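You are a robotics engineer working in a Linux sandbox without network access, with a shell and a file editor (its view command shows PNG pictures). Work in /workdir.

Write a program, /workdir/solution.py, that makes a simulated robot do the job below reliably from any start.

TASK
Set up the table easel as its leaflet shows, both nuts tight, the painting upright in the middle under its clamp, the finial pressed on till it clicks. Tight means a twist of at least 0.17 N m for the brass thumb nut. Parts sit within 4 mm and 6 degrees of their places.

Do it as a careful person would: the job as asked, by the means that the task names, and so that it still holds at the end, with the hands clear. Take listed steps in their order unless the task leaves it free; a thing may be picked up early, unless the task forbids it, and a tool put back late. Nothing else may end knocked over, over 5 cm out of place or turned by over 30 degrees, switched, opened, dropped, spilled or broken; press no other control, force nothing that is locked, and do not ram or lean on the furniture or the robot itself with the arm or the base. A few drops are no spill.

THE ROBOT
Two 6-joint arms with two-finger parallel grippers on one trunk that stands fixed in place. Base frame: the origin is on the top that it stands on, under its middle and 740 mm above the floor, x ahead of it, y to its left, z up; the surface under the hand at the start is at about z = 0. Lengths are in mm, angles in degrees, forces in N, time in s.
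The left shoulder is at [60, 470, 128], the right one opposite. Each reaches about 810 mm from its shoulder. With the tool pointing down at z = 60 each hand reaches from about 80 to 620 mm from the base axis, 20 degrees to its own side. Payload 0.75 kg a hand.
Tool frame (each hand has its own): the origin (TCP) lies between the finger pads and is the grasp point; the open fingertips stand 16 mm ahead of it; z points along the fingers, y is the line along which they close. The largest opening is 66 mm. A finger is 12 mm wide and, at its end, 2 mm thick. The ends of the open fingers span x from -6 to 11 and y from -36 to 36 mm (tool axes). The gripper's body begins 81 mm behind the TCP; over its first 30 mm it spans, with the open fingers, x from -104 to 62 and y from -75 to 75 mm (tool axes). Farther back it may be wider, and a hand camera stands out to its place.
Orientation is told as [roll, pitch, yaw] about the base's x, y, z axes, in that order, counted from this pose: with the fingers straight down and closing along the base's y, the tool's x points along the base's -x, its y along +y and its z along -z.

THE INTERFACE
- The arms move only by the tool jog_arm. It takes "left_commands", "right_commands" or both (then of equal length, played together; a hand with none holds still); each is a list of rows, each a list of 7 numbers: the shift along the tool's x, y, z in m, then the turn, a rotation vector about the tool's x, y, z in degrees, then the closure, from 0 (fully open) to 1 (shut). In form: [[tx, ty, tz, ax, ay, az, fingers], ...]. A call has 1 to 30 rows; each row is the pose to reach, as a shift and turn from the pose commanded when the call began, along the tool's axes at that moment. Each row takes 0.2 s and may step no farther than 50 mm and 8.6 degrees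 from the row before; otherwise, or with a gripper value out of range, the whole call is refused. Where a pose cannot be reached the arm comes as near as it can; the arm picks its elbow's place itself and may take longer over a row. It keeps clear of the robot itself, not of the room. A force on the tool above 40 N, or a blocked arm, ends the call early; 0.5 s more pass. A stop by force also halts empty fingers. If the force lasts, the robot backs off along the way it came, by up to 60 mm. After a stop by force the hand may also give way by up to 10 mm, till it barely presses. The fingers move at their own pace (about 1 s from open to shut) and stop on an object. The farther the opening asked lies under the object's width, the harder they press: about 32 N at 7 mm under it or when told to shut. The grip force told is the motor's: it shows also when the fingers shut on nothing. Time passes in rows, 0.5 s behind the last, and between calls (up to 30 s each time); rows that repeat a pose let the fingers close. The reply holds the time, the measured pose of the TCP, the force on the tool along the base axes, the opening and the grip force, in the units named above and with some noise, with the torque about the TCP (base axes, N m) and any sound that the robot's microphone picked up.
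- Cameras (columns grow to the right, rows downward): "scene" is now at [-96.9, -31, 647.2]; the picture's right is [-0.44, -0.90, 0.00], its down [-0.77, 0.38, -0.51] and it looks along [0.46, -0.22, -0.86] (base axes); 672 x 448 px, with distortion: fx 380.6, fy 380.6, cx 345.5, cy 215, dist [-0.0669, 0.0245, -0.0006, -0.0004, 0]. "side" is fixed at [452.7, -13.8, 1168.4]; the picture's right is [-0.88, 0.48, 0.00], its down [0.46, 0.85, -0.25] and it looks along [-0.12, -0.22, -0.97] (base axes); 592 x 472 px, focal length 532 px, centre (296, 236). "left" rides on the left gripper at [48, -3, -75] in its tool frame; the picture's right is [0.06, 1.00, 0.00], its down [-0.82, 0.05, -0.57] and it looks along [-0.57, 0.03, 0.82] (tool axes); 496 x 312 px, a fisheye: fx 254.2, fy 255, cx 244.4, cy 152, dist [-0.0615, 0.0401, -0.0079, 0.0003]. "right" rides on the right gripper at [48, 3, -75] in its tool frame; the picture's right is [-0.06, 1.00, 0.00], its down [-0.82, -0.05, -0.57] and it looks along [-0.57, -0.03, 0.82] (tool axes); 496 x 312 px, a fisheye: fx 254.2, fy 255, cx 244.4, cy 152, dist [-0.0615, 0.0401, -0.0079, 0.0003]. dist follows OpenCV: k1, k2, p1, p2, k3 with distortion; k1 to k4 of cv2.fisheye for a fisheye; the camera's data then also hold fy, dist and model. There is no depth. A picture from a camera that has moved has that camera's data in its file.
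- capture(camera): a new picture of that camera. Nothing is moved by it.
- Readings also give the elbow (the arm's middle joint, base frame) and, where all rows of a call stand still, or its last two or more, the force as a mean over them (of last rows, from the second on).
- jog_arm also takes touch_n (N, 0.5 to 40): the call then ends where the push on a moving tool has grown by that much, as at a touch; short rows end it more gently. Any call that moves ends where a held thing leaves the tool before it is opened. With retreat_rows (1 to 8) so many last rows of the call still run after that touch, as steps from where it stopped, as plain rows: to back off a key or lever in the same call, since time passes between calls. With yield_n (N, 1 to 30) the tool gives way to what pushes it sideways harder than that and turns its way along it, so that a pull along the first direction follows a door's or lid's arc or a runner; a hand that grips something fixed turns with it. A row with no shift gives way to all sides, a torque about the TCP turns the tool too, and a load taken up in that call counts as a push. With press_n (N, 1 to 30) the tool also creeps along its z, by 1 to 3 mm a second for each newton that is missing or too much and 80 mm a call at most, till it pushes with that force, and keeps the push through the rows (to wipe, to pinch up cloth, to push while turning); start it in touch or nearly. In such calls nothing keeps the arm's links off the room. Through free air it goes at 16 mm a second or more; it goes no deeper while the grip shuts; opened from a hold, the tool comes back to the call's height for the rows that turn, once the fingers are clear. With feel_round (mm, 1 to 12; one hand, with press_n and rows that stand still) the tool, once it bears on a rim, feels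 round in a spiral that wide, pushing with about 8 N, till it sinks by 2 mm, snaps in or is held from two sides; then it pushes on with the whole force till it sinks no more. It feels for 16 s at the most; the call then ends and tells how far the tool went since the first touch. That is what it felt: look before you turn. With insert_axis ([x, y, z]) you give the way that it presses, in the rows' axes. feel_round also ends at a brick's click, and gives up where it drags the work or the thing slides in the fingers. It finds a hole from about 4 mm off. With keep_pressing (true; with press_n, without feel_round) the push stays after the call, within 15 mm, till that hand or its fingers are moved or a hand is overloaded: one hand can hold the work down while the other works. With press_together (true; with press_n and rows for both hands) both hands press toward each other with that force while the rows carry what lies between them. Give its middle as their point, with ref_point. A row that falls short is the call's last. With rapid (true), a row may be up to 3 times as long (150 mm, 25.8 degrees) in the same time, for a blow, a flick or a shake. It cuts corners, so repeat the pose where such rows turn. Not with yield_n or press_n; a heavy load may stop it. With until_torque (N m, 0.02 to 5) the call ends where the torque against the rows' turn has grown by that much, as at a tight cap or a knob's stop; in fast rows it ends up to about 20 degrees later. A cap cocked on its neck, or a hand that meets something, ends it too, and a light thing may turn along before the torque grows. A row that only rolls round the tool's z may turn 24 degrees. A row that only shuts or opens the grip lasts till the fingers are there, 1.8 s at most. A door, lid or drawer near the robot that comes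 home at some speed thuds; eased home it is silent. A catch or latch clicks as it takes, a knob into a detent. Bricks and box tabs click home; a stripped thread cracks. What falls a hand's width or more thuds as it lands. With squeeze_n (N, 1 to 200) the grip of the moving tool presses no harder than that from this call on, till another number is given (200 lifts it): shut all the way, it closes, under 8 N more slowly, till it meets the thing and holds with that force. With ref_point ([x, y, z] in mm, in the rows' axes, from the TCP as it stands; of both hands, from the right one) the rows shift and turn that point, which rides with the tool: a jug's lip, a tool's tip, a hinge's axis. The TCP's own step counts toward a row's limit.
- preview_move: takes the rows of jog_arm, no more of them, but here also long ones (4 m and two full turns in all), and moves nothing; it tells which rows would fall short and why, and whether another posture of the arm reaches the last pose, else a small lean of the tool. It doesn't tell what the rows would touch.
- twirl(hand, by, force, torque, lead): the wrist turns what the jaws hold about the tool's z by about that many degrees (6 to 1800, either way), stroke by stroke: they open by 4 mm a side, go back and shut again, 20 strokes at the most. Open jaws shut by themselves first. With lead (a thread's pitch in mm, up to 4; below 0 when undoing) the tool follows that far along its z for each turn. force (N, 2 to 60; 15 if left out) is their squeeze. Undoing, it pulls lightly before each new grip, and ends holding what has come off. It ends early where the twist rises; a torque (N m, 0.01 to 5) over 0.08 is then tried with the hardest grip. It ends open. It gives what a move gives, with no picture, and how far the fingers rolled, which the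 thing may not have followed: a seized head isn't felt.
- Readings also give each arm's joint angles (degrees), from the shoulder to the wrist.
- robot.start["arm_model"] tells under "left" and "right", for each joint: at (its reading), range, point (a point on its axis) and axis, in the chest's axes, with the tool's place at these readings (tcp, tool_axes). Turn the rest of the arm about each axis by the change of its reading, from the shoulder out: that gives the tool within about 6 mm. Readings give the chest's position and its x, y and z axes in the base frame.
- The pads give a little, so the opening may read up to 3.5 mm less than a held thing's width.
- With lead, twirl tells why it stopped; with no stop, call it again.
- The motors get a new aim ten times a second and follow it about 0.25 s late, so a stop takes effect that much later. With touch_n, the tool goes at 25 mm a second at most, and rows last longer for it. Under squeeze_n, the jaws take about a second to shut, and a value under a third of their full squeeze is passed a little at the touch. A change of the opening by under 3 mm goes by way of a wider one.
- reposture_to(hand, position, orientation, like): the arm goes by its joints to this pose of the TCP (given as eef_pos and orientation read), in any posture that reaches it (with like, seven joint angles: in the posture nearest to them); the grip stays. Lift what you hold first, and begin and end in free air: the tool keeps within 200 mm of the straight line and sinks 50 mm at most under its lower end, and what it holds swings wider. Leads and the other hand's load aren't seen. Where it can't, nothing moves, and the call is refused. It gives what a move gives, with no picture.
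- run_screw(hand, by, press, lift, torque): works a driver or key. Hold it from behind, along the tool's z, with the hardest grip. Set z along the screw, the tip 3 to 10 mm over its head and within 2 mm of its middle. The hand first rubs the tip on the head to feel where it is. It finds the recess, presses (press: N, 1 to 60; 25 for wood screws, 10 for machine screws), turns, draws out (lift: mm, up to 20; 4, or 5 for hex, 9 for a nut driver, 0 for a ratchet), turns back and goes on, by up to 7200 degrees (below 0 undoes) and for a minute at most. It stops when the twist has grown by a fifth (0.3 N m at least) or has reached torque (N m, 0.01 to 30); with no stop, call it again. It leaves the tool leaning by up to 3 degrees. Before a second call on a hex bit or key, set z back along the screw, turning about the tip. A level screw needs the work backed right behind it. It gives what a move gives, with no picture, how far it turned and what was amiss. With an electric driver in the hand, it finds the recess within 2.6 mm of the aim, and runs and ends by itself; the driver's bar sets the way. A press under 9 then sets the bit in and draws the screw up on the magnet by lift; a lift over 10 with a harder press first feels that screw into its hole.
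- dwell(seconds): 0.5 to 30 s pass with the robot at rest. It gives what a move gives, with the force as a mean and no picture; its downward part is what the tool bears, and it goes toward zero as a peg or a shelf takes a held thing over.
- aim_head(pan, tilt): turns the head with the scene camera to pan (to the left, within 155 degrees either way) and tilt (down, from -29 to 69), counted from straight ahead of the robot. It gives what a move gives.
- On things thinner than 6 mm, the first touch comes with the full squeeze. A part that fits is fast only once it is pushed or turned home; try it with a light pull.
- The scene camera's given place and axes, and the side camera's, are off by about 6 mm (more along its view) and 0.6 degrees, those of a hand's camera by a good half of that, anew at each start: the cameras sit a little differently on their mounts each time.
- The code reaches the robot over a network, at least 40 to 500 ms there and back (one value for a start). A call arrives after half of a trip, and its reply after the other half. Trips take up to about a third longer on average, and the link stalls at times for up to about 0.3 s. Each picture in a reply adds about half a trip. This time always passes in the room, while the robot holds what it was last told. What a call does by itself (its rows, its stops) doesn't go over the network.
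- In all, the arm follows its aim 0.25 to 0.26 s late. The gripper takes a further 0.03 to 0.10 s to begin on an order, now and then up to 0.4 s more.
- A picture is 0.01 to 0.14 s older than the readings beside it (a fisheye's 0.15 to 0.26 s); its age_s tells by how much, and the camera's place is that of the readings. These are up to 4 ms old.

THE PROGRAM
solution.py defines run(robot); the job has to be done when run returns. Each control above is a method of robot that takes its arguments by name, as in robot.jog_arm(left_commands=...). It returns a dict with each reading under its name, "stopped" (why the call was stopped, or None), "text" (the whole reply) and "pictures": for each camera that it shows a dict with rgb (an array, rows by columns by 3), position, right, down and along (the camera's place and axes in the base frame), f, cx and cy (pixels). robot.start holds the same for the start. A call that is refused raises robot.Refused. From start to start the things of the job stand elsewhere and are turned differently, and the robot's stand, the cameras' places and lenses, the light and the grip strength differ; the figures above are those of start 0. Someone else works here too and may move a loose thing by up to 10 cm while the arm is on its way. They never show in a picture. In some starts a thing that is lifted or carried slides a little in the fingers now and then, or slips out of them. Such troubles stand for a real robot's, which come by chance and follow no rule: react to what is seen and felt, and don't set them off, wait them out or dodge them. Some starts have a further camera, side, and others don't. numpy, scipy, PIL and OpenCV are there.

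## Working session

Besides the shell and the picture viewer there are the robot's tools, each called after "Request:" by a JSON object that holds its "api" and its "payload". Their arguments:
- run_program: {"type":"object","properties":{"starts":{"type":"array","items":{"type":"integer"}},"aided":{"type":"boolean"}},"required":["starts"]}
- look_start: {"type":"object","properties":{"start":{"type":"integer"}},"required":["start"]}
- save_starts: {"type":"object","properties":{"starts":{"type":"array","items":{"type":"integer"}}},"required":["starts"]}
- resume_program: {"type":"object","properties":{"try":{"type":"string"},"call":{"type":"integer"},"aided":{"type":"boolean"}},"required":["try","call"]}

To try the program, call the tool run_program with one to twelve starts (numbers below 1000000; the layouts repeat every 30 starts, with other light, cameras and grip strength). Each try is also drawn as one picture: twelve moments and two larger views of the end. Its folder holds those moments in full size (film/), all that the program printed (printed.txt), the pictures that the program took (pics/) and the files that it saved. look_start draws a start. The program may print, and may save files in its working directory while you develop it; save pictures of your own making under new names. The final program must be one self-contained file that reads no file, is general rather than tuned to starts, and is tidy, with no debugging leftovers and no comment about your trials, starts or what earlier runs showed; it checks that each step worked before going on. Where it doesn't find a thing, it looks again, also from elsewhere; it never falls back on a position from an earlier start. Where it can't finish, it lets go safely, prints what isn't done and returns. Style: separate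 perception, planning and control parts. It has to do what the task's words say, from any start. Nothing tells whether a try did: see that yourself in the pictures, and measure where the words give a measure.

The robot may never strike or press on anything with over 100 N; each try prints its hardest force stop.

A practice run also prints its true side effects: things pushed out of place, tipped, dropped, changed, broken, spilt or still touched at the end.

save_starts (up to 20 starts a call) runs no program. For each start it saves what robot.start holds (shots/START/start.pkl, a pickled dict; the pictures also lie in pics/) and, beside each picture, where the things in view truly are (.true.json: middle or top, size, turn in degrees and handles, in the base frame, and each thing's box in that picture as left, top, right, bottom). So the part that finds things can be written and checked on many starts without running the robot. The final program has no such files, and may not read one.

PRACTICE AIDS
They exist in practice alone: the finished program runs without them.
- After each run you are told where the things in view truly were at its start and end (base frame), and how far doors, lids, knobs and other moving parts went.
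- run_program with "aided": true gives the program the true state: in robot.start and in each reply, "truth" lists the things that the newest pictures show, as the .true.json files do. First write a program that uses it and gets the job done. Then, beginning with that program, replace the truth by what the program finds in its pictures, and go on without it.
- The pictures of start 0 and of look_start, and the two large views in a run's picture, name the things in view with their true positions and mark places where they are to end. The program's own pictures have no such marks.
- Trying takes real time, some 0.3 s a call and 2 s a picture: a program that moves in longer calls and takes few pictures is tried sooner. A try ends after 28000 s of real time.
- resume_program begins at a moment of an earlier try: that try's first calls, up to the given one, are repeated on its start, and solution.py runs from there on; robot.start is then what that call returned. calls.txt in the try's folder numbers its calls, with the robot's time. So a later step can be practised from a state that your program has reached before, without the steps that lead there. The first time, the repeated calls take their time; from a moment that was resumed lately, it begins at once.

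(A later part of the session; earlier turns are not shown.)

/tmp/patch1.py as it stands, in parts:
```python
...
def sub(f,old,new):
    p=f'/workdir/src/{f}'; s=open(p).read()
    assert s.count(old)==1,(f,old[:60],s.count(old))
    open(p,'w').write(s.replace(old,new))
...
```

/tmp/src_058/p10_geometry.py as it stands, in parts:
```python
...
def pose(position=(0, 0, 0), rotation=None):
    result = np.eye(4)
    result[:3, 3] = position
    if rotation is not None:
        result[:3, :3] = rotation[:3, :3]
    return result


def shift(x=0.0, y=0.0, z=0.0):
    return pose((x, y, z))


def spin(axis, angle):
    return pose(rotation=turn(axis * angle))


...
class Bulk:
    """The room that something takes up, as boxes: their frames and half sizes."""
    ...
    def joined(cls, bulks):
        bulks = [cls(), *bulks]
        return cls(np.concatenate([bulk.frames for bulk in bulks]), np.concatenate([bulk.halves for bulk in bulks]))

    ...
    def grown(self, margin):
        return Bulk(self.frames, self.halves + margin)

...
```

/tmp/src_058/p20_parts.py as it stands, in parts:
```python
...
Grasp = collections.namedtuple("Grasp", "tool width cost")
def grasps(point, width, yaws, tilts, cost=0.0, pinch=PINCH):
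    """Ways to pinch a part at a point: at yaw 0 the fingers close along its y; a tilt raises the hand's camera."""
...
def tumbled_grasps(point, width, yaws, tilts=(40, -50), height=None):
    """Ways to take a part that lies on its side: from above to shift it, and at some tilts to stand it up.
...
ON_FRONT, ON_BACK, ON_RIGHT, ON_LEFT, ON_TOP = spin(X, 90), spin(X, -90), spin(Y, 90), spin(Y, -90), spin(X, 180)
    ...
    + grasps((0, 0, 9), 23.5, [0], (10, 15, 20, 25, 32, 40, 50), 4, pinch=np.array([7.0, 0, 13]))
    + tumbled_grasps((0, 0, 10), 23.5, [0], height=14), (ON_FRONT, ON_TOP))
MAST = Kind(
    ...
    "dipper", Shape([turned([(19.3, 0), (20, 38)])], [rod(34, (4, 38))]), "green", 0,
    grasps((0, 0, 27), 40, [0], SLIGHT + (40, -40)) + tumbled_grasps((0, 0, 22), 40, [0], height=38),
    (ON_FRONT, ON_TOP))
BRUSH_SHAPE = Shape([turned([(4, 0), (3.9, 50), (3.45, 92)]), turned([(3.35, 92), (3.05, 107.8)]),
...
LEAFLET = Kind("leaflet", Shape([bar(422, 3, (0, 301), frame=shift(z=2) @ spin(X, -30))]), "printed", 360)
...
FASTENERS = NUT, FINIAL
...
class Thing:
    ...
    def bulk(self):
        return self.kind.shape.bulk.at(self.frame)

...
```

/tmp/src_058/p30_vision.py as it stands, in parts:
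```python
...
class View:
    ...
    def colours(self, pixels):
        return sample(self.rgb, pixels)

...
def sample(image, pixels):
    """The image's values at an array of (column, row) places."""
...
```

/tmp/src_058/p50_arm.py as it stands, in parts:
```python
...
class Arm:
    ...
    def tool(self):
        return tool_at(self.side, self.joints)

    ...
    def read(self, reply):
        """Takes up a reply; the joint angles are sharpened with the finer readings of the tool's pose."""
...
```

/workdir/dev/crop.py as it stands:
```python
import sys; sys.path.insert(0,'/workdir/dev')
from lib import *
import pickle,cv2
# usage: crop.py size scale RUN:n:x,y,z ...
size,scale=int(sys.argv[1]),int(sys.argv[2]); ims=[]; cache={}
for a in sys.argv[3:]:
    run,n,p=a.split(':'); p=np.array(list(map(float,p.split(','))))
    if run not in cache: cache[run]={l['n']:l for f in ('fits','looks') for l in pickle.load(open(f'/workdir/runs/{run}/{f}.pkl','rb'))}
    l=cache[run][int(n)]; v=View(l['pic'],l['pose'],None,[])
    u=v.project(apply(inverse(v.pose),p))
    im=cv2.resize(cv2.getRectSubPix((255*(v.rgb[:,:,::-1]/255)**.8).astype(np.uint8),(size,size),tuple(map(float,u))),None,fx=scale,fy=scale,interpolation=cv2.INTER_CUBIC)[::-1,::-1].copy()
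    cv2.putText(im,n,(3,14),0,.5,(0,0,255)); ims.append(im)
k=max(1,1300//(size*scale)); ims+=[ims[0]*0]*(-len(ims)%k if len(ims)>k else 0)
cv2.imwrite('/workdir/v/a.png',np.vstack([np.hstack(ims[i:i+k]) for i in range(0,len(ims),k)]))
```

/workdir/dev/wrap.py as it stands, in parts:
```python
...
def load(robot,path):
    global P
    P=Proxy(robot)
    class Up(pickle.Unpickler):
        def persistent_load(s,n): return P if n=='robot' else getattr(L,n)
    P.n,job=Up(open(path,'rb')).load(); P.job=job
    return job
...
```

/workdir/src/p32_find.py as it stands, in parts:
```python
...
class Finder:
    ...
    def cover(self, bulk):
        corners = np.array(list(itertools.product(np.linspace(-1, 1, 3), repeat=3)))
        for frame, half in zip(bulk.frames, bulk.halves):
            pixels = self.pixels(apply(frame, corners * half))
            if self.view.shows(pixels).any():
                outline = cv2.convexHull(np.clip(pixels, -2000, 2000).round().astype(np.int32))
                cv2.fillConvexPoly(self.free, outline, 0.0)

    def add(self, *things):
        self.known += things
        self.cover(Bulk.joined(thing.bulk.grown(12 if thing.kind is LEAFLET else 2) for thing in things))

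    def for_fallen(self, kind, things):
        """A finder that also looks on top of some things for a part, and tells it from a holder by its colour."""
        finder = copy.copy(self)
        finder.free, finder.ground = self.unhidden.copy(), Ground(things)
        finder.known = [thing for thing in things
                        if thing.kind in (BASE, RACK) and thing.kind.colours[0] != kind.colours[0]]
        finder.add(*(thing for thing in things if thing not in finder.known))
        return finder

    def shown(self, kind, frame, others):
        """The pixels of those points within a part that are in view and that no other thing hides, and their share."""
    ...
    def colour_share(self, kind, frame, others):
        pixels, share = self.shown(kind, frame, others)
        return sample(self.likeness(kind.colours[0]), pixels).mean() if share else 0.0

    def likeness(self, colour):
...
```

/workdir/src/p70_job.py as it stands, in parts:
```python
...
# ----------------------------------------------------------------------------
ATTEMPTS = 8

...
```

View /workdir/v/a.png

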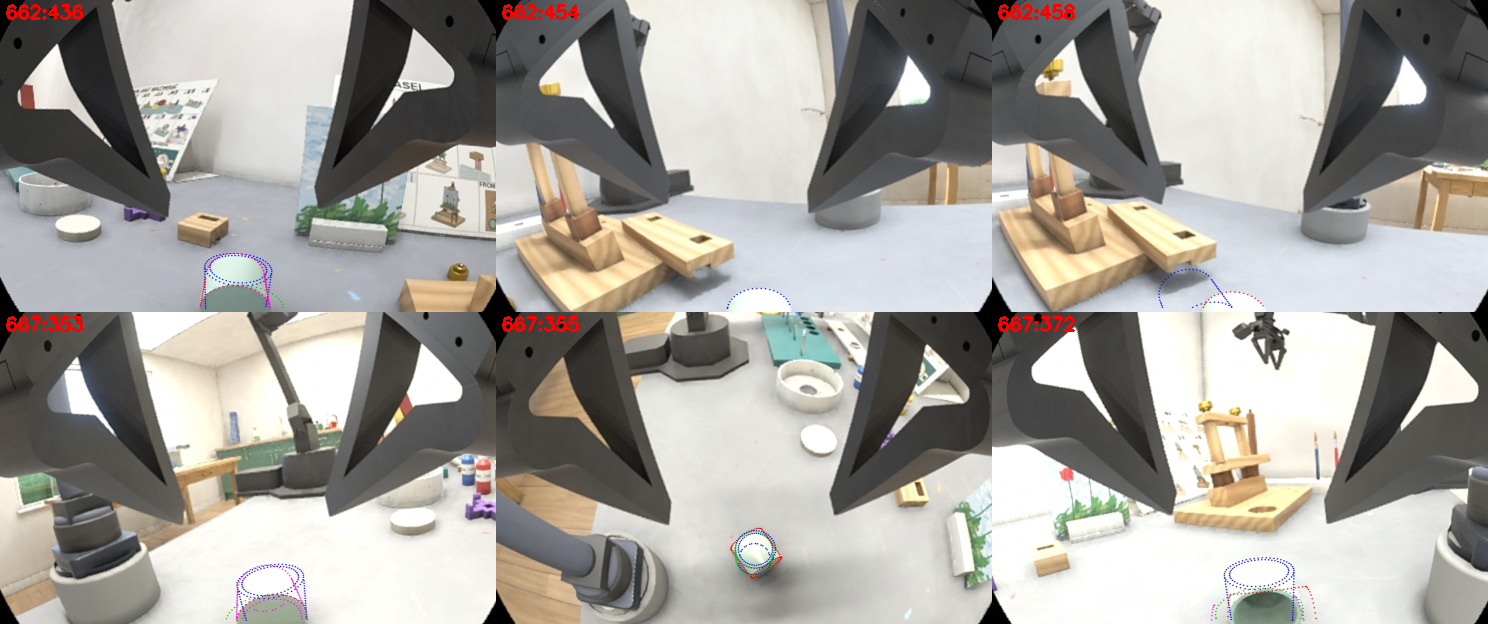

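```bash
cd /workdir; cat src/p40_plan.py
```

```text
# ----------------------------------------------------------------------------
# Planning: grasps, seats, viewpoints and routes that the arm reaches and that touch nothing
# ----------------------------------------------------------------------------
PARKED = np.array([0.0, -12, 82, 0, 106, 0])
HOVER, PICK_PLAY, RELEASE_PLAY, ROUTE_MARGIN = 25.0, 18.0, 11.0, 18.0
PECK_ABOVE, PECK_BELOW, PECK_INSIDE = 3.0, -4.0, -6.5

Choice = collections.namedtuple("Choice", "cost label")


class Plan(collections.namedtuple("Plan", "cost side thing grasp opening tool spot", defaults=(None,) * 6)):
    """How to pick a part: the grasp, with the opening and the tool's pose for it; and a spot, if it is only to be
    put aside."""

    @property
    def in_hand(self):
        return inverse(self.tool) @ self.thing.frame


NO_CHOICE, NO_PLAN = Choice(np.inf, None), Plan(np.inf)


def posture(side, tool):
    """The joint angles for a pose of the tool, if they lie within their ranges."""
    joints = joints_for(side, tool)
    if joints is not None and np.all(joints > JOINT_RANGES[:, 0]) and np.all(joints < JOINT_RANGES[:, 1]):
        return joints
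    return None


def strain(joints):
    """A cost that grows toward the ends of the joints' ranges."""
    spare = np.minimum(joints - JOINT_RANGES[:, 0], JOINT_RANGES[:, 1] - joints)
    return np.sum(3 * np.exp(-spare / (8, 6, 10, 15, 7, 15))) + abs(joints[3]) / 150 + abs(joints[5]) / 400


def sweep(side, start, end):
    """About how far (mm) the hand's outer parts go between two postures."""
    step = np.abs(joint_rates(side, (start + end) / 2) @ (end - start))
    return np.linalg.norm(step[:3]) + 2.6 * np.linalg.norm(step[3:])


def opening_for(width, play):
    return min(width + play, FULL_OPENING)


def clear_height(kind, in_hand, up=Z):
    """How far the fingers have to rise to be clear of a part that they stood round; up is told in its axes."""
    level = pose(rotation=Rotation.align_vectors([Z], [up])[0].as_matrix())
    top = -kind.shape.bulk.at(POINTING_DOWN @ level).lowest()
    return top - fingers_bulk(0).at(level @ inverse(in_hand)).lowest() + 10


def clear_above(thing, tool):
    """The pose from which the tool comes to a grasp: along a part in a holder, along the fingers to a small one."""
    up = thing.frame[:3, 2] if thing.holder else -tool[:3, 2] if thing.kind in FASTENERS else Z
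    return moved(tool, up * clear_height(thing.kind, inverse(tool) @ thing.frame, up @ thing.frame[:3, :3]))


def as_built(thing):
    """Takes points from where they are meant to be, in the base's axes, to where this part on the easel has them."""
    return thing.frame @ inverse(thing.step.place)


def seat_for(step, easel):
    """Where the part has to go, as the parts that guide it really stand."""
    corners = 10.0 * np.array(list(itertools.product((-1, 1), repeat=3)))
    meant = np.concatenate([point + corners for _, point in step.gates])
    found = np.concatenate([apply(as_built(easel[guide]), point + corners) for guide, point in step.gates])
    rotation = Rotation.align_vectors(found - found.mean(axis=0), meant - meant.mean(axis=0))[0].as_matrix()
    return pose(found.mean(axis=0) - rotation @ meant.mean(axis=0), rotation) @ step.place


def gate_frame(step, index, easel):
    guide, point = step.gates[index]
    return pose(apply(as_built(easel[guide]), point), seat_for(step, easel))


def mouth_frame(step, index, height):
    """The frame on the part that passes along a gate's z, while it is so high over the gate.

    A part with two gates side by side takes them one by one: it see-saws about its other end.
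    """
    mouths = [apply(inverse(step.place), point) * (1, 1, 0) for _, point in step.gates]
    across = mouths[index - 1] - mouths[index]
    rise = (PECK_INSIDE if index else PECK_ABOVE) - height
    return pose(mouths[index], turn(np.degrees(np.cross(Z, across) * rise / (across @ across + 1))))


def seating_doubt(kind):
    """The covariance of a part that was just put on the easel, and the axes along which it may be off its seat."""
    return (UNCENTRED, [0, 2]) if kind is PAINTING else (STUCK, [2])


def cheaper(best, plan, extra):
    """The plan with an extra cost, if it beats the best one so far."""
    return plan._replace(cost=plan.cost + extra) if plan.cost + extra < best.cost else best


def blockers_for(seen, things, to_camera):
    return [(thing.kind.shape, to_camera @ thing.frame) for thing in things if thing is not seen]


class Planner:
    """Plans for one arm in the room, as if the ignored things weren't there and the other arm were parked.

    The fingers open wider than a part by play, and all obstacles count as larger by slack.
    """

    def __init__(self, arm, room, *ignored, play=PICK_PLAY, slack=0.0):
        self.arm, self.side, self.play = arm, arm.side, play
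        other = next(side for side in SIDES if side != arm.side)
        self.obstacles = Bulk.joined([room.fixtures, *arm_bulks(other, PARKED, fingers_bulk(FULL_OPENING)),
                                      *(thing.bulk for thing in room.others(arm.held, *ignored))]).grown(slack)

    def room_round(self, joints, load, opening=FULL_OPENING):
        """The least gap from the arm and its load (told in the tool's axes) to things, the table and the arm itself."""
        shoulder, upper, fore, hand = arm_bulks(self.side, joints, load)
        return min(Bulk.joined([upper, fore, hand]).gap(self.obstacles), hand.gap(Bulk.joined([shoulder, upper])),
                   hand.lowest(), self.arm.leeway(joints, opening) + 2,
                   load.at(moved(tool_at(self.side, joints), -SHOULDER[self.side])).gap(GUARDED_BULK))

    def crowding(self, joints, opening):
        """A cost that grows as the arm and its fingers come near things, endless where they might touch."""
        arm_gap = self.room_round(joints, Bulk(), opening)
        fingers = fingers_bulk(opening).at(tool_at(self.side, joints))
        if arm_gap < 3 or fingers.lowest() < 0.5:
            return np.inf
        finger_gap = fingers.gap(self.obstacles)
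        return np.inf if finger_gap < 0.5 else 4 * np.exp(-arm_gap / 10) + 2 * np.exp(-finger_gap / 4)

    def cheapest(self, ways, opening):
        """The best of some ways, each given as a cost, the poses of the tool that it takes and a label."""
        reached = []
        for cost, tools, label in ways:
            postures = (posture(self.side, tool) for tool in tools)
            postures = list(itertools.takewhile(lambda joints: joints is not None, postures))
            if len(postures) == len(tools):
                reached.append((cost + max(map(strain, postures)), postures, label))
        best = NO_CHOICE
        for cost, postures, label in sorted(reached, key=lambda way: way[0]):
            total = cost
            for joints in postures:
                if total < best.cost:
                    total = max(total, cost + self.crowding(joints, opening))
            if total < best.cost:
                best = Choice(total, label)
        return best

    def pick(self, thing, grasp):
        """The plan to pick a part with a grasp, in the best of the part's like turns."""
        ways, opening = [], opening_for(grasp.width, self.play)
        for like in thing.kind.turns:
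            tool = thing.frame @ like @ grasp.tool
            rise = max(1.0 - fingers_bulk(opening).at(tool).lowest(), 0)
            if tool[2, 2] < -0.2 and rise < 8:
                tool = moved(tool, rise * Z)
                swing = np.linalg.norm(difference(tool, self.arm.tool)[3:]) / 90
                shunned = sum(6 * np.exp(-np.linalg.norm(difference(tool, old)) / 10) for old in thing.failed_picks)
                ways.append((grasp.cost + rise / 3 + swing + shunned, (tool, clear_above(thing, tool)), tool))
        choice = self.cheapest(ways, opening)
        return Plan(choice.cost, self.side, thing, grasp, opening, choice.label)

    def first_look(self, plan):
        """A posture for a look at a part, drawn back from the pose above it as there is room; not along a brush."""
        above, ways = clear_above(plan.thing, plan.tool), []
        for cost, tool in ((0.0, above @ shift(z=-45)), (1.0, moved(above, 45 * Z)), (2.0, above @ shift(z=-22)),
                           (2.0, above @ shift(25, 0, -45))):
            eye = (inverse(plan.thing.frame) @ tool @ NOMINAL_MOUNT[self.side])[:3, 3]
            is_end_on = plan.thing.kind.shape is BRUSH_SHAPE and np.hypot(*eye[:2]) < 30
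            ways.append((cost + 4 * is_end_on, [tool], tool))
        choice = self.cheapest(ways, plan.opening)
        return posture(self.side, above if choice.label is None else choice.label)

    def seating(self, step, seat, in_hand, width, near=None):
        """In which of its like turns to put the part on, and how high to let go; the label holds the two."""
        ways, hand = [], inverse(in_hand)
        clear = max(step.entry + HOVER, clear_height(step.kind, in_hand))
        for like, release in itertools.product(step.kind.turns, np.arange(0, step.slide + 1, 5)):
            tools = [raised(seat, height) @ like @ hand for height in (release, (release + clear) / 2, clear)]
            swing = 0.0 if near is None else np.linalg.norm(difference(tools[-1], near)[3:]) / 30
            ways.append((swing + release / 15, tools, (like, release)))
        return self.cheapest(ways, opening_for(width, RELEASE_PLAY))

    def transfer(self, thing, step, seat, dearest=SURE_GRASP):
        """The best plan whose grasp serves both to pick the part and to put it on its seat."""
        best = NO_PLAN
        for grasp in thing.kind.grasps:
            if grasp.cost < best.cost and grasp.cost <= dearest:
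                plan = self.pick(thing, grasp)
                if plan.cost < best.cost:
                    best = cheaper(best, plan, self.seating(step, seat, plan.in_hand, grasp.width).cost)
        return best

    def roomy_spots(self, kind, rest, least):
        """Frames for a part in a resting pose on the open table within this arm's reach, with some room round it;
        the handiest for the right arm first."""
        spots = []
        for x, y in itertools.product(range(150, 421, 30), range(-510, 151, 30)):
            frame = shift(x, y) @ rest
            gap = kind.shape.bulk.at(frame).gap(self.obstacles)
            away = {side: np.hypot(*((x, y) - SHOULDER[side][:2])) for side in SIDES}
            if gap > least and away[self.side] < 640:
                spots.append((abs(away["right"] - 400) / 4 - gap, frame))
        return [frame for _, frame in sorted(spots, key=lambda spot: spot[0])]

    def upright_spots(self, kind):
        spots = self.roomy_spots(kind, spin(Z, -90) @ resting(kind, np.eye(4)), 35)[:30:3]
        return [spot @ spin(Z, yaw) for spot in spots for yaw in ((0, 30, -30) if kind.symmetry > 90 else (0,))]

    def tumbled_spots(self, kind, rests):
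        poses = (spin(Z, yaw) @ resting(kind, rest) for rest in rests
                 for yaw in range(0, (kind.symmetry or 1) if rest is ON_TOP else 360, 30))
        return [spot for rest in poses for spot in self.roomy_spots(kind, rest, 20)[:24:4]]

    def touchdown(self):
        """A pose of the tool, fingers down, in which the held part just reaches the open table; or None."""
        spots = itertools.product(self.upright_spots(self.arm.held.kind), range(0, 360, 45))
        tools = (spot @ spin(Z, yaw) @ POINTING_DOWN for spot, yaw in spots)
        tools = (moved(tool, (1 - self.arm.load.at(tool).lowest()) * Z) for tool in tools)
        return self.cheapest([(0.0, (tool, moved(tool, HOVER * Z)), tool) for tool in tools], self.arm.opening).label

    def relay(self, thing, spots, cost_from):
        """The best plan to put a part down on one of some spots; cost_from tells what it costs to go on from there."""
        plans = (self.pick(thing, grasp) for grasp in thing.kind.grasps)
        plans = sorted((plan for plan in plans if plan.cost < np.inf), key=lambda plan: plan.cost)
        plans = plans[:4] if thing.frame[2, 2] > 0.5 else plans
        best = NO_PLAN
        for spot in spots if plans else ():
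            for plan in plans:
                cost = self.seating(on_table(thing.kind, spot), spot, plan.in_hand, plan.grasp.width).cost
                if plan.cost + cost < best.cost - 0.5:
                    best = cheaper(best, plan._replace(spot=spot), cost + cost_from(spot))
                    break
        return best

    def lookout(self, step, seat, easel):
        """A posture near the one above the seat from which the guiding parts show best past the held one."""
        in_hand, load, lens = self.arm.in_hand, self.arm.load, self.arm.last_view
        above = seat @ shift(z=step.entry + HOVER) @ inverse(in_hand)
        axes, mount = (easel["base"].frame @ step.place)[:3, :3], NOMINAL_MOUNT[self.side]
        best = Choice(np.inf, posture(self.side, above))
        offsets = itertools.product((-70, -35, 0, 35, 70), (-70, -45, -22, 0, 22, 45), (0, 40))
        for offset in sorted(offsets, key=np.linalg.norm):
            tool = moved(above, axes @ offset)
            joints, cost = posture(self.side, tool), np.linalg.norm(offset) / 500
            if cost + 0.1 > best.cost or joints is None or self.room_round(joints, load) < 9:
                continue
            to_camera = inverse(tool @ mount)
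            cost += strain(joints) / 30
            for guide, point in ((easel[name], point) for name, point in step.gates):
                blockers = [*blockers_for(guide, easel.values(), to_camera), *finger_blockers(mount, self.arm.opening),
                            (step.kind.shape, inverse(mount) @ in_hand)]
                point = apply(inverse(guide.step.place), point)
                cost += np.sqrt(doubt_left(lens, guide.kind, to_camera @ guide.frame, PLAY, blockers, point)[:2].sum())
            if cost < best.cost:
                best = Choice(cost, joints)
        return best.label

    def viewpoints(self, target, distances, margin=35):
        """Postures from which the hand's camera sees a point from above, beyond the fingers."""
        sight, result = turn(Y * -18) @ Z, []
        for yaw, roll, tilt in itertools.product(range(0, 360, 30), (-25, 0, 25), (-20, 0, 25, 50)):
            rotation = (spin(Z, yaw) @ spin(X, roll) @ POINTING_DOWN @ spin(Y, tilt))[:3, :3]
            for distance in distances:
                position = target - rotation @ (NOMINAL_MOUNT[self.side][:3, 3] + distance * sight)
                joints = posture(self.side, pose(position, rotation))
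                if (rotation @ sight)[2] < -0.7 and joints is not None and strain(joints) < 2.2:
                    if self.room_round(joints, self.arm.load if self.arm.held else fingers_bulk(FULL_OPENING)) > margin:
                        result.append(joints)
                        break
        return result

    def overlook(self, spot):
        """A posture nearby from which the hand's camera looks steeply down on a spot, or None."""
        def cost(joints):
            eye = (tool_at(self.side, joints) @ NOMINAL_MOUNT[self.side])[:3, 3]
            return angle_between(eye - spot, Z) / 15 + strain(joints) + sweep(self.side, self.arm.joints, joints) / 500

        return min(self.viewpoints(spot, (300, 360)), key=cost, default=None)

    def inspections(self, thing, easel):
        """Postures nearby from which the camera sees the base and how a part sits on the easel, the best first and
        each from another side."""
        start, lens, mount = self.arm.joints, self.arm.last_view, NOMINAL_MOUNT[self.side]
        postures, choices = self.viewpoints(thing.middle, (170, 230)), []
        for joints in sorted(postures, key=lambda joints: sweep(self.side, start, joints))[:32]:
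            to_camera = inverse(tool_at(self.side, joints) @ mount)
            cost = sweep(self.side, start, joints) / 900 + strain(joints) / 10
            for seen, doubt, axes in ((thing, *seating_doubt(thing.kind)), (easel["base"], ROUGH, [0, 1])):
                blockers = blockers_for(seen, easel.values(), to_camera) + finger_blockers(mount, FULL_OPENING)
                variances = doubt_left(lens, seen.kind, to_camera @ seen.frame, doubt, blockers, (0, 0, 0))
                cost += np.sqrt(variances[axes].sum())
            choices.append(Choice(cost, joints))
        result, eyes = [], []
        for _, joints in sorted(choices, key=lambda choice: choice.cost):
            eye = (tool_at(self.side, joints) @ mount)[:3, 3]
            if all(np.linalg.norm(eye - other) > 60 for other in eyes):
                result.append(joints)
                eyes.append(eye)
        return result

    def route(self, goal, caution):
        """Postures from where the arm is to the goal, to be joined in the joints; None if no way is found.
        The room that is kept round the arm grows with caution, and away from the two ends."""
        start, load, opening = self.arm.joints, self.arm.load, self.arm.widest_opening
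        ends = [(joints, self.room_round(joints, load, opening)) for joints in (start, goal)]

        def is_free(joints):
            near_ends = (gap - 1.5 + 0.12 * caution * sweep(self.side, end, joints) for end, gap in ends)
            return self.room_round(joints, load, opening) > min(caution * ROUTE_MARGIN, *near_ends)

        def is_open(a, b):
            count = int(sweep(self.side, a, b) / 16) + 2
            shares = sorted(np.arange(1, count) / count, key=lambda share: (round(share * count) % 4, abs(share - 0.5)))
            return all(is_free(a + share * (b - a)) for share in shares)

        if is_open(start, goal):
            return [start, goal]
        routes = [[[start]], [[goal]]]
        for via in self.detours(start, goal):
            if is_free(via):
                joined = [next((route + [via] for route in half[:4] if is_open(route[-1], via)), None)
                          for half in routes]
                if all(joined):
                    return joined[0] + joined[1][-2::-1]
                for half, route in zip(routes, joined):
                    if route:
                        half.insert(1, route)
        return None

    def detours(self, start, goal):
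        """Postures to go by: first those raised over the two ends and between them, then others at random."""
        for rise, share in itertools.product((50, 110, 180), (0.5, 0, 1)):
            joints = posture(self.side, moved(tool_at(self.side, start + share * (goal - start)), Z * rise))
            if joints is not None:
                yield joints
        chance = np.random.default_rng(0)
        for count in range(250):
            joints = start + chance.uniform() * (goal - start) + (0, -8, -8, 0, 0, 0)
            joints = joints + chance.normal(size=6) * (12, 14, 14, 8, 16, 12) * (0.6 + count / 150)
            yield np.clip(joints, *JOINT_RANGES.T)


def plan_work(arms, room, step, things, ignored=(), **leeway):
    """The best plan to bring one of some parts to the step's seat, or else to where the right arm can do that."""
    seat, best = seat_for(step, room.easel), NO_PLAN

    def finishing_cost(thing, spot):
        planner, there = Planner(arms["right"], room, thing), Thing(thing.kind, at_rest(spot))
        if spot[2, 2] > 0.5:
            return planner.transfer(there, step, seat).cost
        extra, low, high = (8, -1.1, -0.3) if spot[2, 2] > -0.5 else (60, 0.3, 0.8)
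        ways = (grasp for grasp in thing.kind.grasps if low < grasp.tool[2, 2] < high)
        return extra + min(planner.pick(there, grasp).cost for grasp in ways)

    for is_relay, side, thing in itertools.product((False, True), SIDES, things):
        planner = Planner(arms[side], room, thing, *ignored, **leeway)
        extra = 3.5 * is_relay + 1.5 * (side == "left")
        if best.cost <= extra + 2.5 + step.slide / 10:
            continue
        if is_relay:
            plan = planner.relay(thing, spots_for(planner, room, thing), functools.partial(finishing_cost, thing))
        else:
            plan = planner.transfer(thing, step, seat)
        best = cheaper(best, plan, extra)
    return best


def spots_for(planner, room, thing):
    """Where a part may be put aside: a brush in an empty hole of the rack, leaning away from the other things, else
    on the open table. One that has tumbled may also be laid as it lay, and from its top it only gets onto a side."""
    kind, upness = thing.kind, thing.frame[2, 2]
    holes = []
    for spot, rack in room.leaning_places() if kind.shape is BRUSH_SHAPE else ():
        others = Bulk.joined([room.fixtures, *(other.bulk for other in room.others(thing, rack))])
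        holes.append((kind.shape.bulk.at(at_rest(spot)).gap(others), spot))
    upright = [spot for gap, spot in sorted(holes, key=lambda hole: -hole[0]) if gap > 10]
    upright = (upright or planner.upright_spots(kind)) if upness > -0.5 else []
    rests = [rest for rest in kind.rests if upness < rest[2, 2] + 0.5]
    return upright + planner.tumbled_spots(kind, rests)


def plan_clearing(arms, room, step, things):
    """A plan to put aside one of the fewest loose parts that keep the hand from one of some parts."""
    for count, thing in itertools.product((1, 2), things):
        loose = [other for other in room.others(thing) if other.kind.grasps and other.step is None]
        nearest = sorted(loose, key=lambda other: np.linalg.norm(other.frame[:2, 3] - thing.frame[:2, 3]))
        for group in itertools.combinations(nearest[:4], count):
            if plan_work(arms, room, step, [thing], group).cost < np.inf:
                planners = ((Planner(arms[side], room, other), other) for side in SIDES for other in group)
                plans = (planner.relay(other, spots_for(planner, room, other),
                                       lambda spot: 2000 / np.linalg.norm(spot[:2, 3] - thing.frame[:2, 3]))
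                         for planner, other in planners)
                return next((plan for plan in plans if plan.cost < np.inf), NO_PLAN)
    return NO_PLAN


def choose_work(arms, room, step):
    """What to pick next for a step: with room to spare if that can be, else with less, or after clearing the way."""
    things = [thing for thing in room.of_kind(step.kind) if thing.step is None]
    for make_plan, leeway in ((plan_work, {}), (plan_work, {"play": 9, "slack": -2}), (plan_clearing, {}),
                              (plan_work, {"play": 9, "slack": -6})):
        plan = make_plan(arms, room, step, things, **leeway)
        if plan.cost < np.inf:
            return plan
    return NO_PLAN
```

```bash
cd /workdir; sed -n 1,58p src/p20_parts.py; for x in "660 6 left" "663 6 left" ; do set -- $x; echo "== $1 $3"; awk "/STEP $2 /,/RESULT $3/" runs/059_start$1/log.txt | grep "INJECTED\|SETBACK\|work\|picked\|RESULT" | cut -c1-140 | awk '{k=$3 $4 $5; if(k!=p) print; p=k}' | head -12;  grep "find nut" runs/059_start$1/log.txt | awk '$5>1.2' | cut -c1-100 | tail -5; done; python3 dev/crop.py 40 3 059_start662:434:270,2,20 059_start662:462:267,2,20 059_start662:456:267,2,20 059_start667:355:150,30,20 059_start667:459:150,30,20 059_start662:314:287,-460,7 059_start662:320:287,-460,7
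```

```text
# ----------------------------------------------------------------------------
# The kit: its parts, how they may be gripped, and the leaflet's steps
# A part's axes: origin in the middle of its foot, x to the right, y to the back, z up.
# ----------------------------------------------------------------------------
Grasp = collections.namedtuple("Grasp", "tool width cost")


def grasps(point, width, yaws, tilts, cost=0.0, pinch=PINCH):
    """Ways to pinch a part at a point: at yaw 0 the fingers close along its y; a tilt raises the hand's camera."""
    result = []
    for yaw, tilt in itertools.product(yaws, tilts):
        hand = spin(Z, yaw) @ POINTING_DOWN @ spin(Y, tilt) @ pose(-pinch)
        height = max(point[2], TIP_CLEARANCE - fingers_bulk(width).at(hand).lowest()) if tilt < 90 else point[2]
        result.append(Grasp(shift(point[0], point[1], height) @ hand, width, cost + max(tilt / 35, -tilt / 18)))
    return result


def tumbled_grasps(point, width, yaws, tilts=(40, -50), height=None):
    """Ways to take a part that lies on its side: from above to shift it, and at some tilts to stand it up.
    Given its height, there are also ways to shift it as it lies on its top, and to get it from there onto a side."""
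    ways = grasps(point, width, yaws, tilts, 4)
    flipped = [way._replace(tool=shift(z=height) @ ON_TOP @ way.tool)
               for way in ways + grasps(point, width, yaws, (0, 20), 4) if height]
    return grasps(point, width, yaws, [90], 4) + ways + flipped


ON_FRONT, ON_BACK, ON_RIGHT, ON_LEFT, ON_TOP = spin(X, 90), spin(X, -90), spin(Y, 90), spin(Y, -90), spin(X, 180)


class Kind:
    """A sort of part, of one colour or with one for each of its first solids. Its symmetry is the turn about z that
    leaves it as it was, 0 for a round one; its rests are the turns, besides upright, in which it may come to lie."""

    def __init__(self, name, shape, colour, symmetry, ways=(), rests=(ON_FRONT,)):
        self.name, self.shape, self.symmetry, self.rests = name, shape, symmetry, rests
        self.colours = [colour] * len(shape.solids) if isinstance(colour, str) else colour
        self.turns = [spin(Z, yaw) for yaw in np.arange(0, 360, symmetry or 7.5)]
        self.grasps = sorted((grasp for grasp in ways if HAND_BULK.at(grasp.tool).gap(shape.bulk) > 3),
                             key=lambda grasp: grasp.cost)


TIP_CLEARANCE = 2.5
# A grasp that costs more than this serves only to shift a part on the table.
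SURE_GRASP = 3.9
# Tilts of the hand. Between the ones named askance, its camera looks along a tall part and can't see the foot.
SLIGHT, ASKANCE = (0, 15, -15, 28, -28), (0, 14, 40, 58)
BEAM = shift(0, 22.5, 52) @ spin(X, -10)
POST_XS = (-50.0, 50.0)
RED_HOLE, BLUE_HOLE, RECESS = (68.0, -60.5), (96.0, -36.5), (-75.0, -52.5)

BASE = Kind(
    "base", Shape([bar(224, 165, (2, 22)), bar(150, 34, (-38, 0), frame=BEAM)],
                  [*(bar(17, 17, (-24, 0), x, 0, BEAM) for x in POST_XS), rod(9, (6, 22), *RED_HOLE),
                   rod(9, (6, 22), *BLUE_HOLE), rod(42, (12, 22), *RECESS)]), "light wood", 360)
POST = Kind(
    "post", Shape([bevelled(15.7, 15.7, 129, 1.3), turned([(2.9, 129), (2.9, 154), (2, 155)])]), "light wood", 90,
    grasps((0, 0, 108), 16, [0], ASKANCE) + tumbled_grasps((0, 0, 68), 16, [0], ()))
COLLAR = Kind(
== 660 left
[252 445s]  work nut [ 316. -537.   -0.] right cost 3.35 tilt 0 w 23.5 open 41.5 
[262 462s]  picked 23.0 q [ -15.   -2.  136.   -0.   46. -105.]
[265 472s] INJECTED 14 [ 411. -417.  359.]
[265 472s] SETBACK injected drop
[307 544s]  work nut [ 208. -507.   -0.] right cost 3.14 tilt 15 w 23.5 open 41.5 
[315 559s]  picked 22.2 q [-19. -10. 148.   3.  57.   9.]
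[326 577s] RESULT left nut True
[6 7s]   find nut 1.87 [ 213. -504.   -0.] 0 up [ 0. -0.  1.]
[6 7s]   find nut 1.87 [ 319. -534.   -0.] 0 up [ 0. -0.  1.]
[309 551s]   find nut 1.9 [ 208. -508.   -0.] 0 up [0. 0. 1.]
[309 551s]   find nut 1.23 [ 216. -515.   12.] -133 up [ 0.  1. -0.]
[309 551s]   find nut 1.65 [ 209. -508.   14.] 0 up [ 0.  0. -1.]
== 663 left
[296 608s]  work nut [ 289. -503.   -0.] right cost 3.1 tilt 0 w 23.5 open 41.5 
[304 626s]  picked 22.4 q [ -8.  -7. 143.  -0.  44. -68.]
[307 633s] INJECTED 12 [ 397. -331.  322.]
[307 633s] SETBACK injected drop
[310 638s]  work nut [ 192. -512.   -0.] right cost 4.42 tilt 28 w 23.5 open 41.5 
[318 658s]  picked 22.5 q [-17.  -2. 143.  -1.  66.  -1.]
[334 686s] RESULT left nut True
[6 11s]   find nut 1.66 [ 284. -489.   -0.] 0 up [ 0. -0.  1.]
[310 638s]   find nut 1.62 [ 408. -348.   12.] 118 up [0. 1. 0.]
[312 648s]   find nut 1.77 [ 192. -512.   -0.] 0 up [ 0. -0.  1.]
[312 648s]   find nut 1.26 [ 191. -512.   14.] 0 up [-0. -0. -1.]
[336 699s]   find nut 1.52 [ 407. -349.   12.] 120 up [-0.  1. -0.]Traceback (most recent call last):
  File "/workdir/dev/crop.py", line 9, in <module>
    l=cache[run][int(n)]; v=View(l['pic'],l['pose'],None,[])
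      ~~~~~~~~~~^^^^^^^^
KeyError: 434
```

```bash
cd /workdir; nproc; grep "^\[\(31[2-9]\|320\|329\|35[3-8]\|38[5-7]\|39[3-5]\) " runs/059_start662/log.txt | grep -i "nut" | cut -c1-110 | head -40; python3 - <<'EOF'
import pickle
for run,ns in (('662',(314,320,387,395)),('660',range(266,310))):
    T=pickle.load(open(f'/workdir/runs/059_start{run}/truths.pkl','rb'))
    for n in ns:
        if n in T: print(run,n,[{k:v for k,v in t.items() if k not in('name','handles','size')} for t in T[n] if 'nut' in t['name'] and t['centre'][2]<50 and t['centre'][0]>250])
EOF
python3 dev/dx.py 3 0.5 059_start662:314 059_start662:320 059_start662:387 059_start662:395 059_start660:268 059_start663:336
```

```text
2
[312 1117s] RESULT left nut True
[312 1117s] STEP 7 right nut
[312 1117s]  work nut [ 286. -459.   14.] right cost 31.45 tilt -140 w 23.5 open 41.5 relay [144. -64.  12.]
[314 1131s]    fit nut 0.58/62 [ 0.   0.6  0.1 -0.   0.   0. ]
[314 1131s]   confirm nut False colour 0.13 [ 286. -459.] 0
[314 1131s] SETBACK the nut isn't where it was seen
[316 1134s]   find nut 1.43 [ 287. -460.   -0.] 0 up [-0.  0.  1.]
[316 1134s]   find nut 1.3 [ 294. -468.   12.] -137 up [0. 1. 0.]
[316 1134s]   find nut 1.38 [ 287. -459.   14.] 0 up [-0. -0. -1.]
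[316 1134s]  work nut [ 287. -460.   -0.] right cost 3.73 tilt 28 w 23.5 open 41.5 
[318 1138s]   find nut 1.32 [ 287. -460.   -0.] 0 up [-0.  0.  1.]
[318 1138s]   find nut 1.3 [ 293. -469.   12.] -147 up [-0.  1.  0.]
[318 1138s]   find nut 1.55 [ 287. -460.   14.] 0 up [ 0.  0. -1.]
[318 1138s]    fit nut 0.70/64 [-0.  -0.   0.2 -0.   0.   0. ]
[318 1138s]   confirm nut True colour 0.86 [ 287. -460.] 0
[318 1138s]  work nut [ 287. -460.   14.] right cost 31.4 tilt -140 w 23.5 open 41.5 relay [144. -64.  12.]
[320 1149s]    fit nut 0.61/69 [-0.5 -0.2  0.1  0.  -0.  -0. ]
[320 1149s]   confirm nut False colour 0.10 [ 287. -460.] 0
[320 1149s] SETBACK the nut isn't where it was seen
[329 1177s]    fit nut 0.62/69 [-0.   0.1  0.1 -0.  -0.  -0. ]
[329 1177s]   confirm nut False colour 0.09 [ 286. -460.] 0
[329 1177s] SETBACK the nut isn't where it was seen
[353 1245s]    fit nut 0.69/43 [ 0.3  0.  -0.4  0.   0.  -0. ]
[353 1245s]   confirm nut True colour 0.72 [ 287. -460.] 0
[385 1305s]  work nut [ 390. -180.   14.] right cost 30.58 tilt -140 w 23.5 open 41.5 relay [144. -64.  12.]
[387 1315s]   find nut 0.66 [ 385. -174.   12.] 45 up [-0.  1.  0.]
[387 1315s]    fit nut 0.61/67 [ 0.3 -1.   0.1 -0.   0.   0. ]
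[387 1315s]   confirm nut False colour 0.16 [ 390. -180.] 45
[387 1315s] SETBACK the nut isn't where it was seen
[393 1326s]   find nut 1.69 [ 390. -179.   -0.] 0 up [ 0. -0.  1.]
[393 1326s]   find nut 1.51 [ 387. -188.   12.] 151 up [-0.  1.  0.]
[393 1326s]   find nut 1.69 [ 389. -180.   14.] 0 up [ 0. -0. -1.]
[393 1326s]  work nut [ 389. -180.   14.] right cost 30.38 tilt -140 w 23.5 open 41.5 relay [294. -26.  12.]
[395 1338s]   find nut 0.79 [ 390. -181.   -0.] 0 up [ 0. -0.  1.]
[395 1338s]   find nut 0.63 [ 383. -177.   12.] 57 up [ 0.  1. -0.]
[395 1338s]   find nut 0.63 [ 389. -180.   14.] 0 up [ 0.  0. -1.]
[395 1338s]    fit nut 0.60/65 [-0.3  0.   0.  -0.   0.   0. ]
[395 1338s]   confirm nut False colour 0.06 [ 389. -180.] 0
[395 1338s] SETBACK the nut isn't where it was seen
[395 1338s] RESULT right nut False
662 314 [{'centre': [287.0, -457.0, 7.0], 'yaw': 83.0, 'tilt': 180, 'foot_top_z': [0.0, 14.0]}]
662 320 [{'centre': [287.0, -457.0, 7.0], 'yaw': 83.0, 'tilt': 180, 'foot_top_z': [0.0, 14.0]}]
660 268 [{'centre': [495.0, -402.0, 13.0], 'yaw': -116.0, 'tilt': 103, 'foot_top_z': [-3.0, 29.0]}]
660 270 [{'centre': [495.0, -402.0, 13.0], 'yaw': -116.0, 'tilt': 103, 'foot_top_z': [-3.0, 29.0]}]
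660 272 [{'centre': [495.0, -402.0, 13.0], 'yaw': -116.0, 'tilt': 103, 'foot_top_z': [-3.0, 29.0]}]
660 274 [{'centre': [495.0, -402.0, 13.0], 'yaw': -116.0, 'tilt': 103, 'foot_top_z': [-3.0, 29.0]}]
660 276 [{'centre': [495.0, -402.0, 13.0], 'yaw': -116.0, 'tilt': 103, 'foot_top_z': [-3.0, 29.0]}]
660 279 [{'centre': [495.0, -402.0, 13.0], 'yaw': -116.0, 'tilt': 103, 'foot_top_z': [-3.0, 29.0]}]
660 281 [{'centre': [495.0, -402.0, 13.0], 'yaw': -116.0, 'tilt': 103, 'foot_top_z': [-3.0, 29.0]}]
660 283 [{'centre': [495.0, -402.0, 13.0], 'yaw': -116.0, 'tilt': 103, 'foot_top_z': [-3.0, 29.0]}]
660 285 [{'centre': [495.0, -402.0, 13.0], 'yaw': -116.0, 'tilt': 103, 'foot_top_z': [-3.0, 29.0]}]
660 287 [{'centre': [495.0, -402.0, 13.0], 'yaw': -116.0, 'tilt': 103, 'foot_top_z': [-3.0, 29.0]}]
660 289 [{'centre': [495.0, -402.0, 13.0], 'yaw': -116.0, 'tilt': 103, 'foot_top_z': [-3.0, 29.0]}]
660 291 [{'centre': [495.0, -402.0, 13.0], 'yaw': -116.0, 'tilt': 103, 'foot_top_z': [-3.0, 29.0]}]
660 293 [{'centre': [495.0, -402.0, 13.0], 'yaw': -116.0, 'tilt': 103, 'foot_top_z': [-3.0, 29.0]}]
660 295 [{'centre': [495.0, -402.0, 13.0], 'yaw': -116.0, 'tilt': 103, 'foot_top_z': [-3.0, 29.0]}]
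660 297 [{'centre': [495.0, -402.0, 13.0], 'yaw': -116.0, 'tilt': 103, 'foot_top_z': [-3.0, 29.0]}]
660 299 [{'centre': [495.0, -402.0, 13.0], 'yaw': -116.0, 'tilt': 103, 'foot_top_z': [-3.0, 29.0]}]
660 301 [{'centre': [495.0, -402.0, 13.0], 'yaw': -116.0, 'tilt': 103, 'foot_top_z': [-3.0, 29.0]}]
660 303 [{'centre': [495.0, -402.0, 13.0], 'yaw': -116.0, 'tilt': 103, 'foot_top_z': [-3.0, 29.0]}]
660 305 [{'centre': [495.0, -402.0, 13.0], 'yaw': -116.0, 'tilt': 103, 'foot_top_z': [-3.0, 29.0]}]
660 307 [{'centre': [495.0, -402.0, 13.0], 'yaw': -116.0, 'tilt': 103, 'foot_top_z': [-3.0, 29.0]}]
660 309 [{'centre': [495.0, -402.0, 13.0], 'yaw': -116.0, 'tilt': 103, 'foot_top_z': [-3.0, 29.0]}]
```

View /workdir/v/a.png

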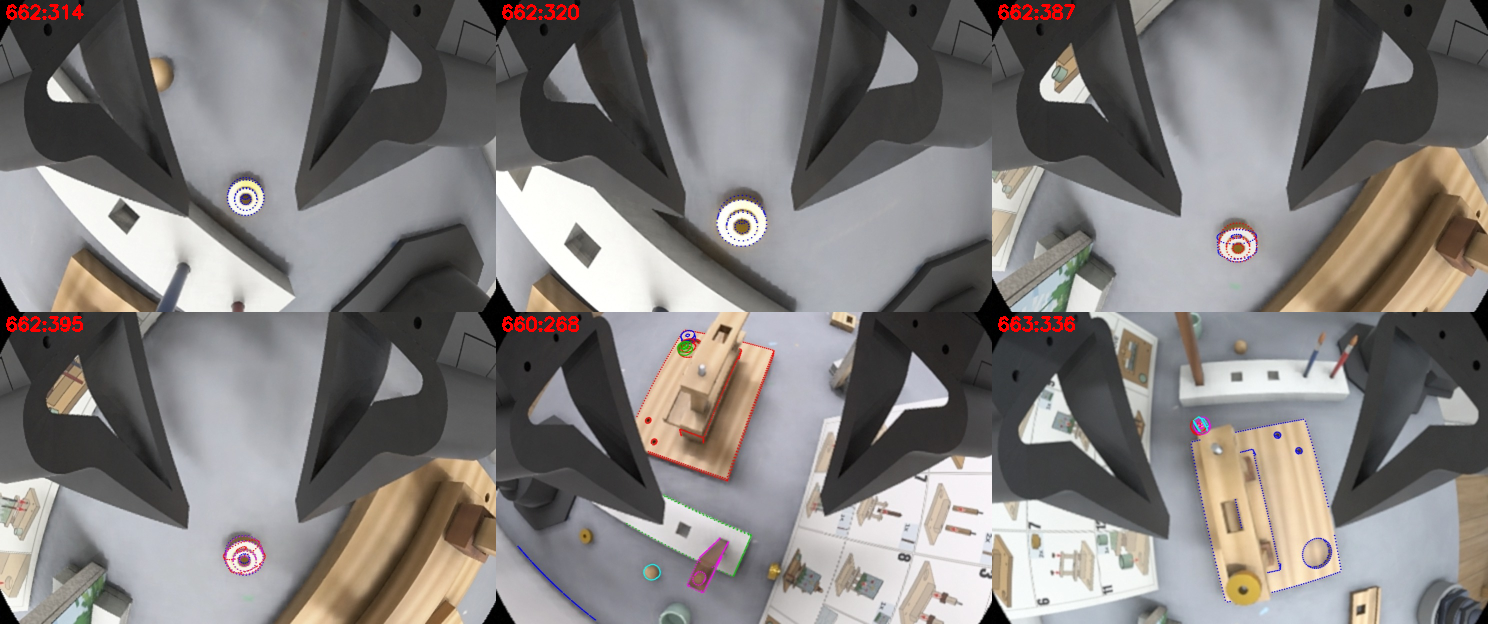

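```bash
cd /workdir; cat > /tmp/e2.py <<'EOF'
exec(open('/tmp/patch1.py').read())
sub('p32_find.py','''        pixels, share = self.shown(kind, frame, others)
        return sample(self.likeness(kind.colours[0]), pixels).mean() if share else 0.0
''','''        """How much of a part has its colour. Glare, which tells nothing, counts half."""
        pixels, share = self.shown(kind, frame, others)
        likeness = np.maximum(self.likeness(kind.colours[0]), np.float32(0.5) * (self.view.rgb.min(axis=2) > 235))
        return sample(likeness, pixels).mean() if share else 0.0
''')
sub('p32_find.py','''    def add(self, *things):
        self.known += things
        self.cover(Bulk.joined(thing.bulk.grown(12 if thing.kind is LEAFLET else 2) for thing in things))
''','''    def add(self, *things, leaflet_margin=12):
        self.known += things
        self.cover(Bulk.joined(thing.bulk.grown(leaflet_margin if thing.kind is LEAFLET else 2) for thing in things))
''')
sub('p32_find.py','''finder.add(*(thing for thing in things if thing not in finder.known))''','''finder.add(*(thing for thing in things if thing not in finder.known), leaflet_margin=2)''')
sub('p40_plan.py','''    """The pose from which the tool comes to a grasp: along a part in a holder, along the fingers to a small one."""
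    up = thing.frame[:3, 2] if thing.holder else -tool[:3, 2] if thing.kind in FASTENERS else Z
''','''    """The pose from which the tool comes to a grasp: along a part in a holder, along the fingers to a fastener or to
    a small part that has tumbled, else from straight above."""
    is_low = thing.kind in FASTENERS or thing.kind.shape.radius < 40 and thing.frame[2, 2] < 0.7
    up = thing.frame[:3, 2] if thing.holder else -tool[:3, 2] if is_low else Z
''')
sub('p20_parts.py','''    Given its height, there are also ways to shift it as it lies on its top, and to get it from there onto a side."""
    ways = grasps(point, width, yaws, tilts, 4)
    flipped = [way._replace(tool=shift(z=height) @ ON_TOP @ way.tool)
               for way in ways + grasps(point, width, yaws, (0, 20), 4) if height]
    return grasps(point, width, yaws, [90], 4) + ways + flipped
''','''    Given its height, there are also ways to shift it as it lies on its top, and to get it from there onto a side."""
    ways = grasps(point, width, yaws, tilts, 4)
    flipped = [way._replace(tool=shift(z=height) @ ON_TOP @ way.tool)
               for way in ways + grasps(point, width, yaws, (0, 20), 4) if height]
    return grasps(point, width, yaws, [90], 4) + ways + flipped


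def endwise_grasps(height):
    """Ways to shift a round part that lies on its side by its two ends."""
    hand = POINTING_DOWN @ spin(Y, 90) @ pose(-PINCH)
    return [Grasp(shift(z=height / 2) @ spin(X, roll) @ hand, height, 10) for roll in (90, -90)]
''')
sub('p20_parts.py','''tumbled_grasps((0, 0, 10), 23.5, [0], height=14), (ON''','''tumbled_grasps((0, 0, 10), 23.5, [0], height=14) + endwise_grasps(14), (ON''')
sub('p20_parts.py','''tumbled_grasps((0, 0, 22), 40, [0], height=38),
    (ON_FRONT, ON_TOP))''','''tumbled_grasps((0, 0, 22), 40, [0], height=38)
    + endwise_grasps(38), (ON_FRONT, ON_TOP))''')
sub('p70_job.py','ATTEMPTS = 8','ATTEMPTS = 10')
EOF
python3 /tmp/e2.py; cat dev/t_608.py | head -20; cat dev/t_lean.py | head -30; grep -n "^PINCH" src/*.py; grep -n -A6 "def has_hold" src/p50_arm.py
```

```text
import sys; sys.path.insert(0,'/workdir/dev')
import lib as L
from lib import *
import pickle
def load(path):
    class Up(pickle.Unpickler):
        def persistent_load(s,n): return None if n=='robot' else getattr(L,n)
    return Up(open(path,'rb')).load()
_,job=load('/workdir/runs/056_start608/ck_7.pkl'); room=job.room; arm=job.arms['right']
th=[t for t in room.of_kind(NUT) if t.step is None][0]; th.frame=shift(145.5,-543.5)
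print('wall',room.wall[:2,3],yaw_of(room.wall),room.wall_margin)
p=Planner(arm,room,th,play=9); op=32.5
for g in NUT.grasps[5:]:
    out=[]
    for k,like in enumerate(NUT.turns):
        tool=th.frame@like@g.tool; row=[]
        for T in (tool,clear_above(th,tool)):
            q=posture('right',T)
            if q is None: break
            sh,up,fo,ha=arm_bulks('right',q,Bulk())
import sys,time; sys.path.insert(0,'/workdir/dev')
from lib import *
from truth import things_from_truth
room=Room(); room.things=things_from_truth(C.truth(6)); base=room.of_kind(BASE)[0]; base.step=BASE_STEP; room.easel['base']=base
for st in STEPS[:4]:
    th=[t for t in room.of_kind(st.kind) if t.step is None][0]; th.frame=seat_for(st,room.easel); room.attach(th,st)
room.lose(room.of_kind(LEDGE)[0]); ims=[]
for n in (201,203,206,208,211,232,234,237,240):
    v=V('058_start636',n); v.blockers=finger_blockers(NOMINAL_MOUNT['right'],66)
    g=inverse(v.pose)@base.frame; f=search_shape(v,BASE.shape,g,carried(spreads(6,6,4,2.5,2.5,2.5),g),v.blockers,8); v.pose=base.frame@inverse(f.frame)
    F=Finder(v,OTHER_KIT); F.add(*room.things); t=time.time(); r=room.find_part(F,LEDGE); t=time.time()-t; o=F.find_part(LEDGE,.04)
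    print(n,'base %.2f'%f.share,'old %.2f'%o.merit,'new %.2f/%d'%(r.merit,r.edges),None if r.frame is None else (apply(r.frame,LEDGE.shape.centre).round(1),round(yaw_of(r.frame)),r.frame[:3,2].round(2)),'%.1fs'%t)
    ims.append(cv2.resize(overlay(v,[(LEDGE.shape,inverse(v.pose)@r.frame)] if r.merit else [],2,flip=True,label=str(n),blockers=v.blockers),(420,264),interpolation=cv2.INTER_AREA))
cv2.imwrite('v/a.png',np.vstack([np.hstack(ims[i:i+3]) for i in (0,3,6)]))
src/p15_robot.py:12:PINCH = np.array([2.5, 0.0, 10.0])
54:    def has_hold(self):
55-        """Whether the shut fingers stand as far apart as the part that they are to hold is wide."""
56-        return -4.5 < self.opening - self.width < 2
57-
58-    @property
59-    def has_clicked(self):
60-        return "snap" in self.heard or "click" in self.heard
```

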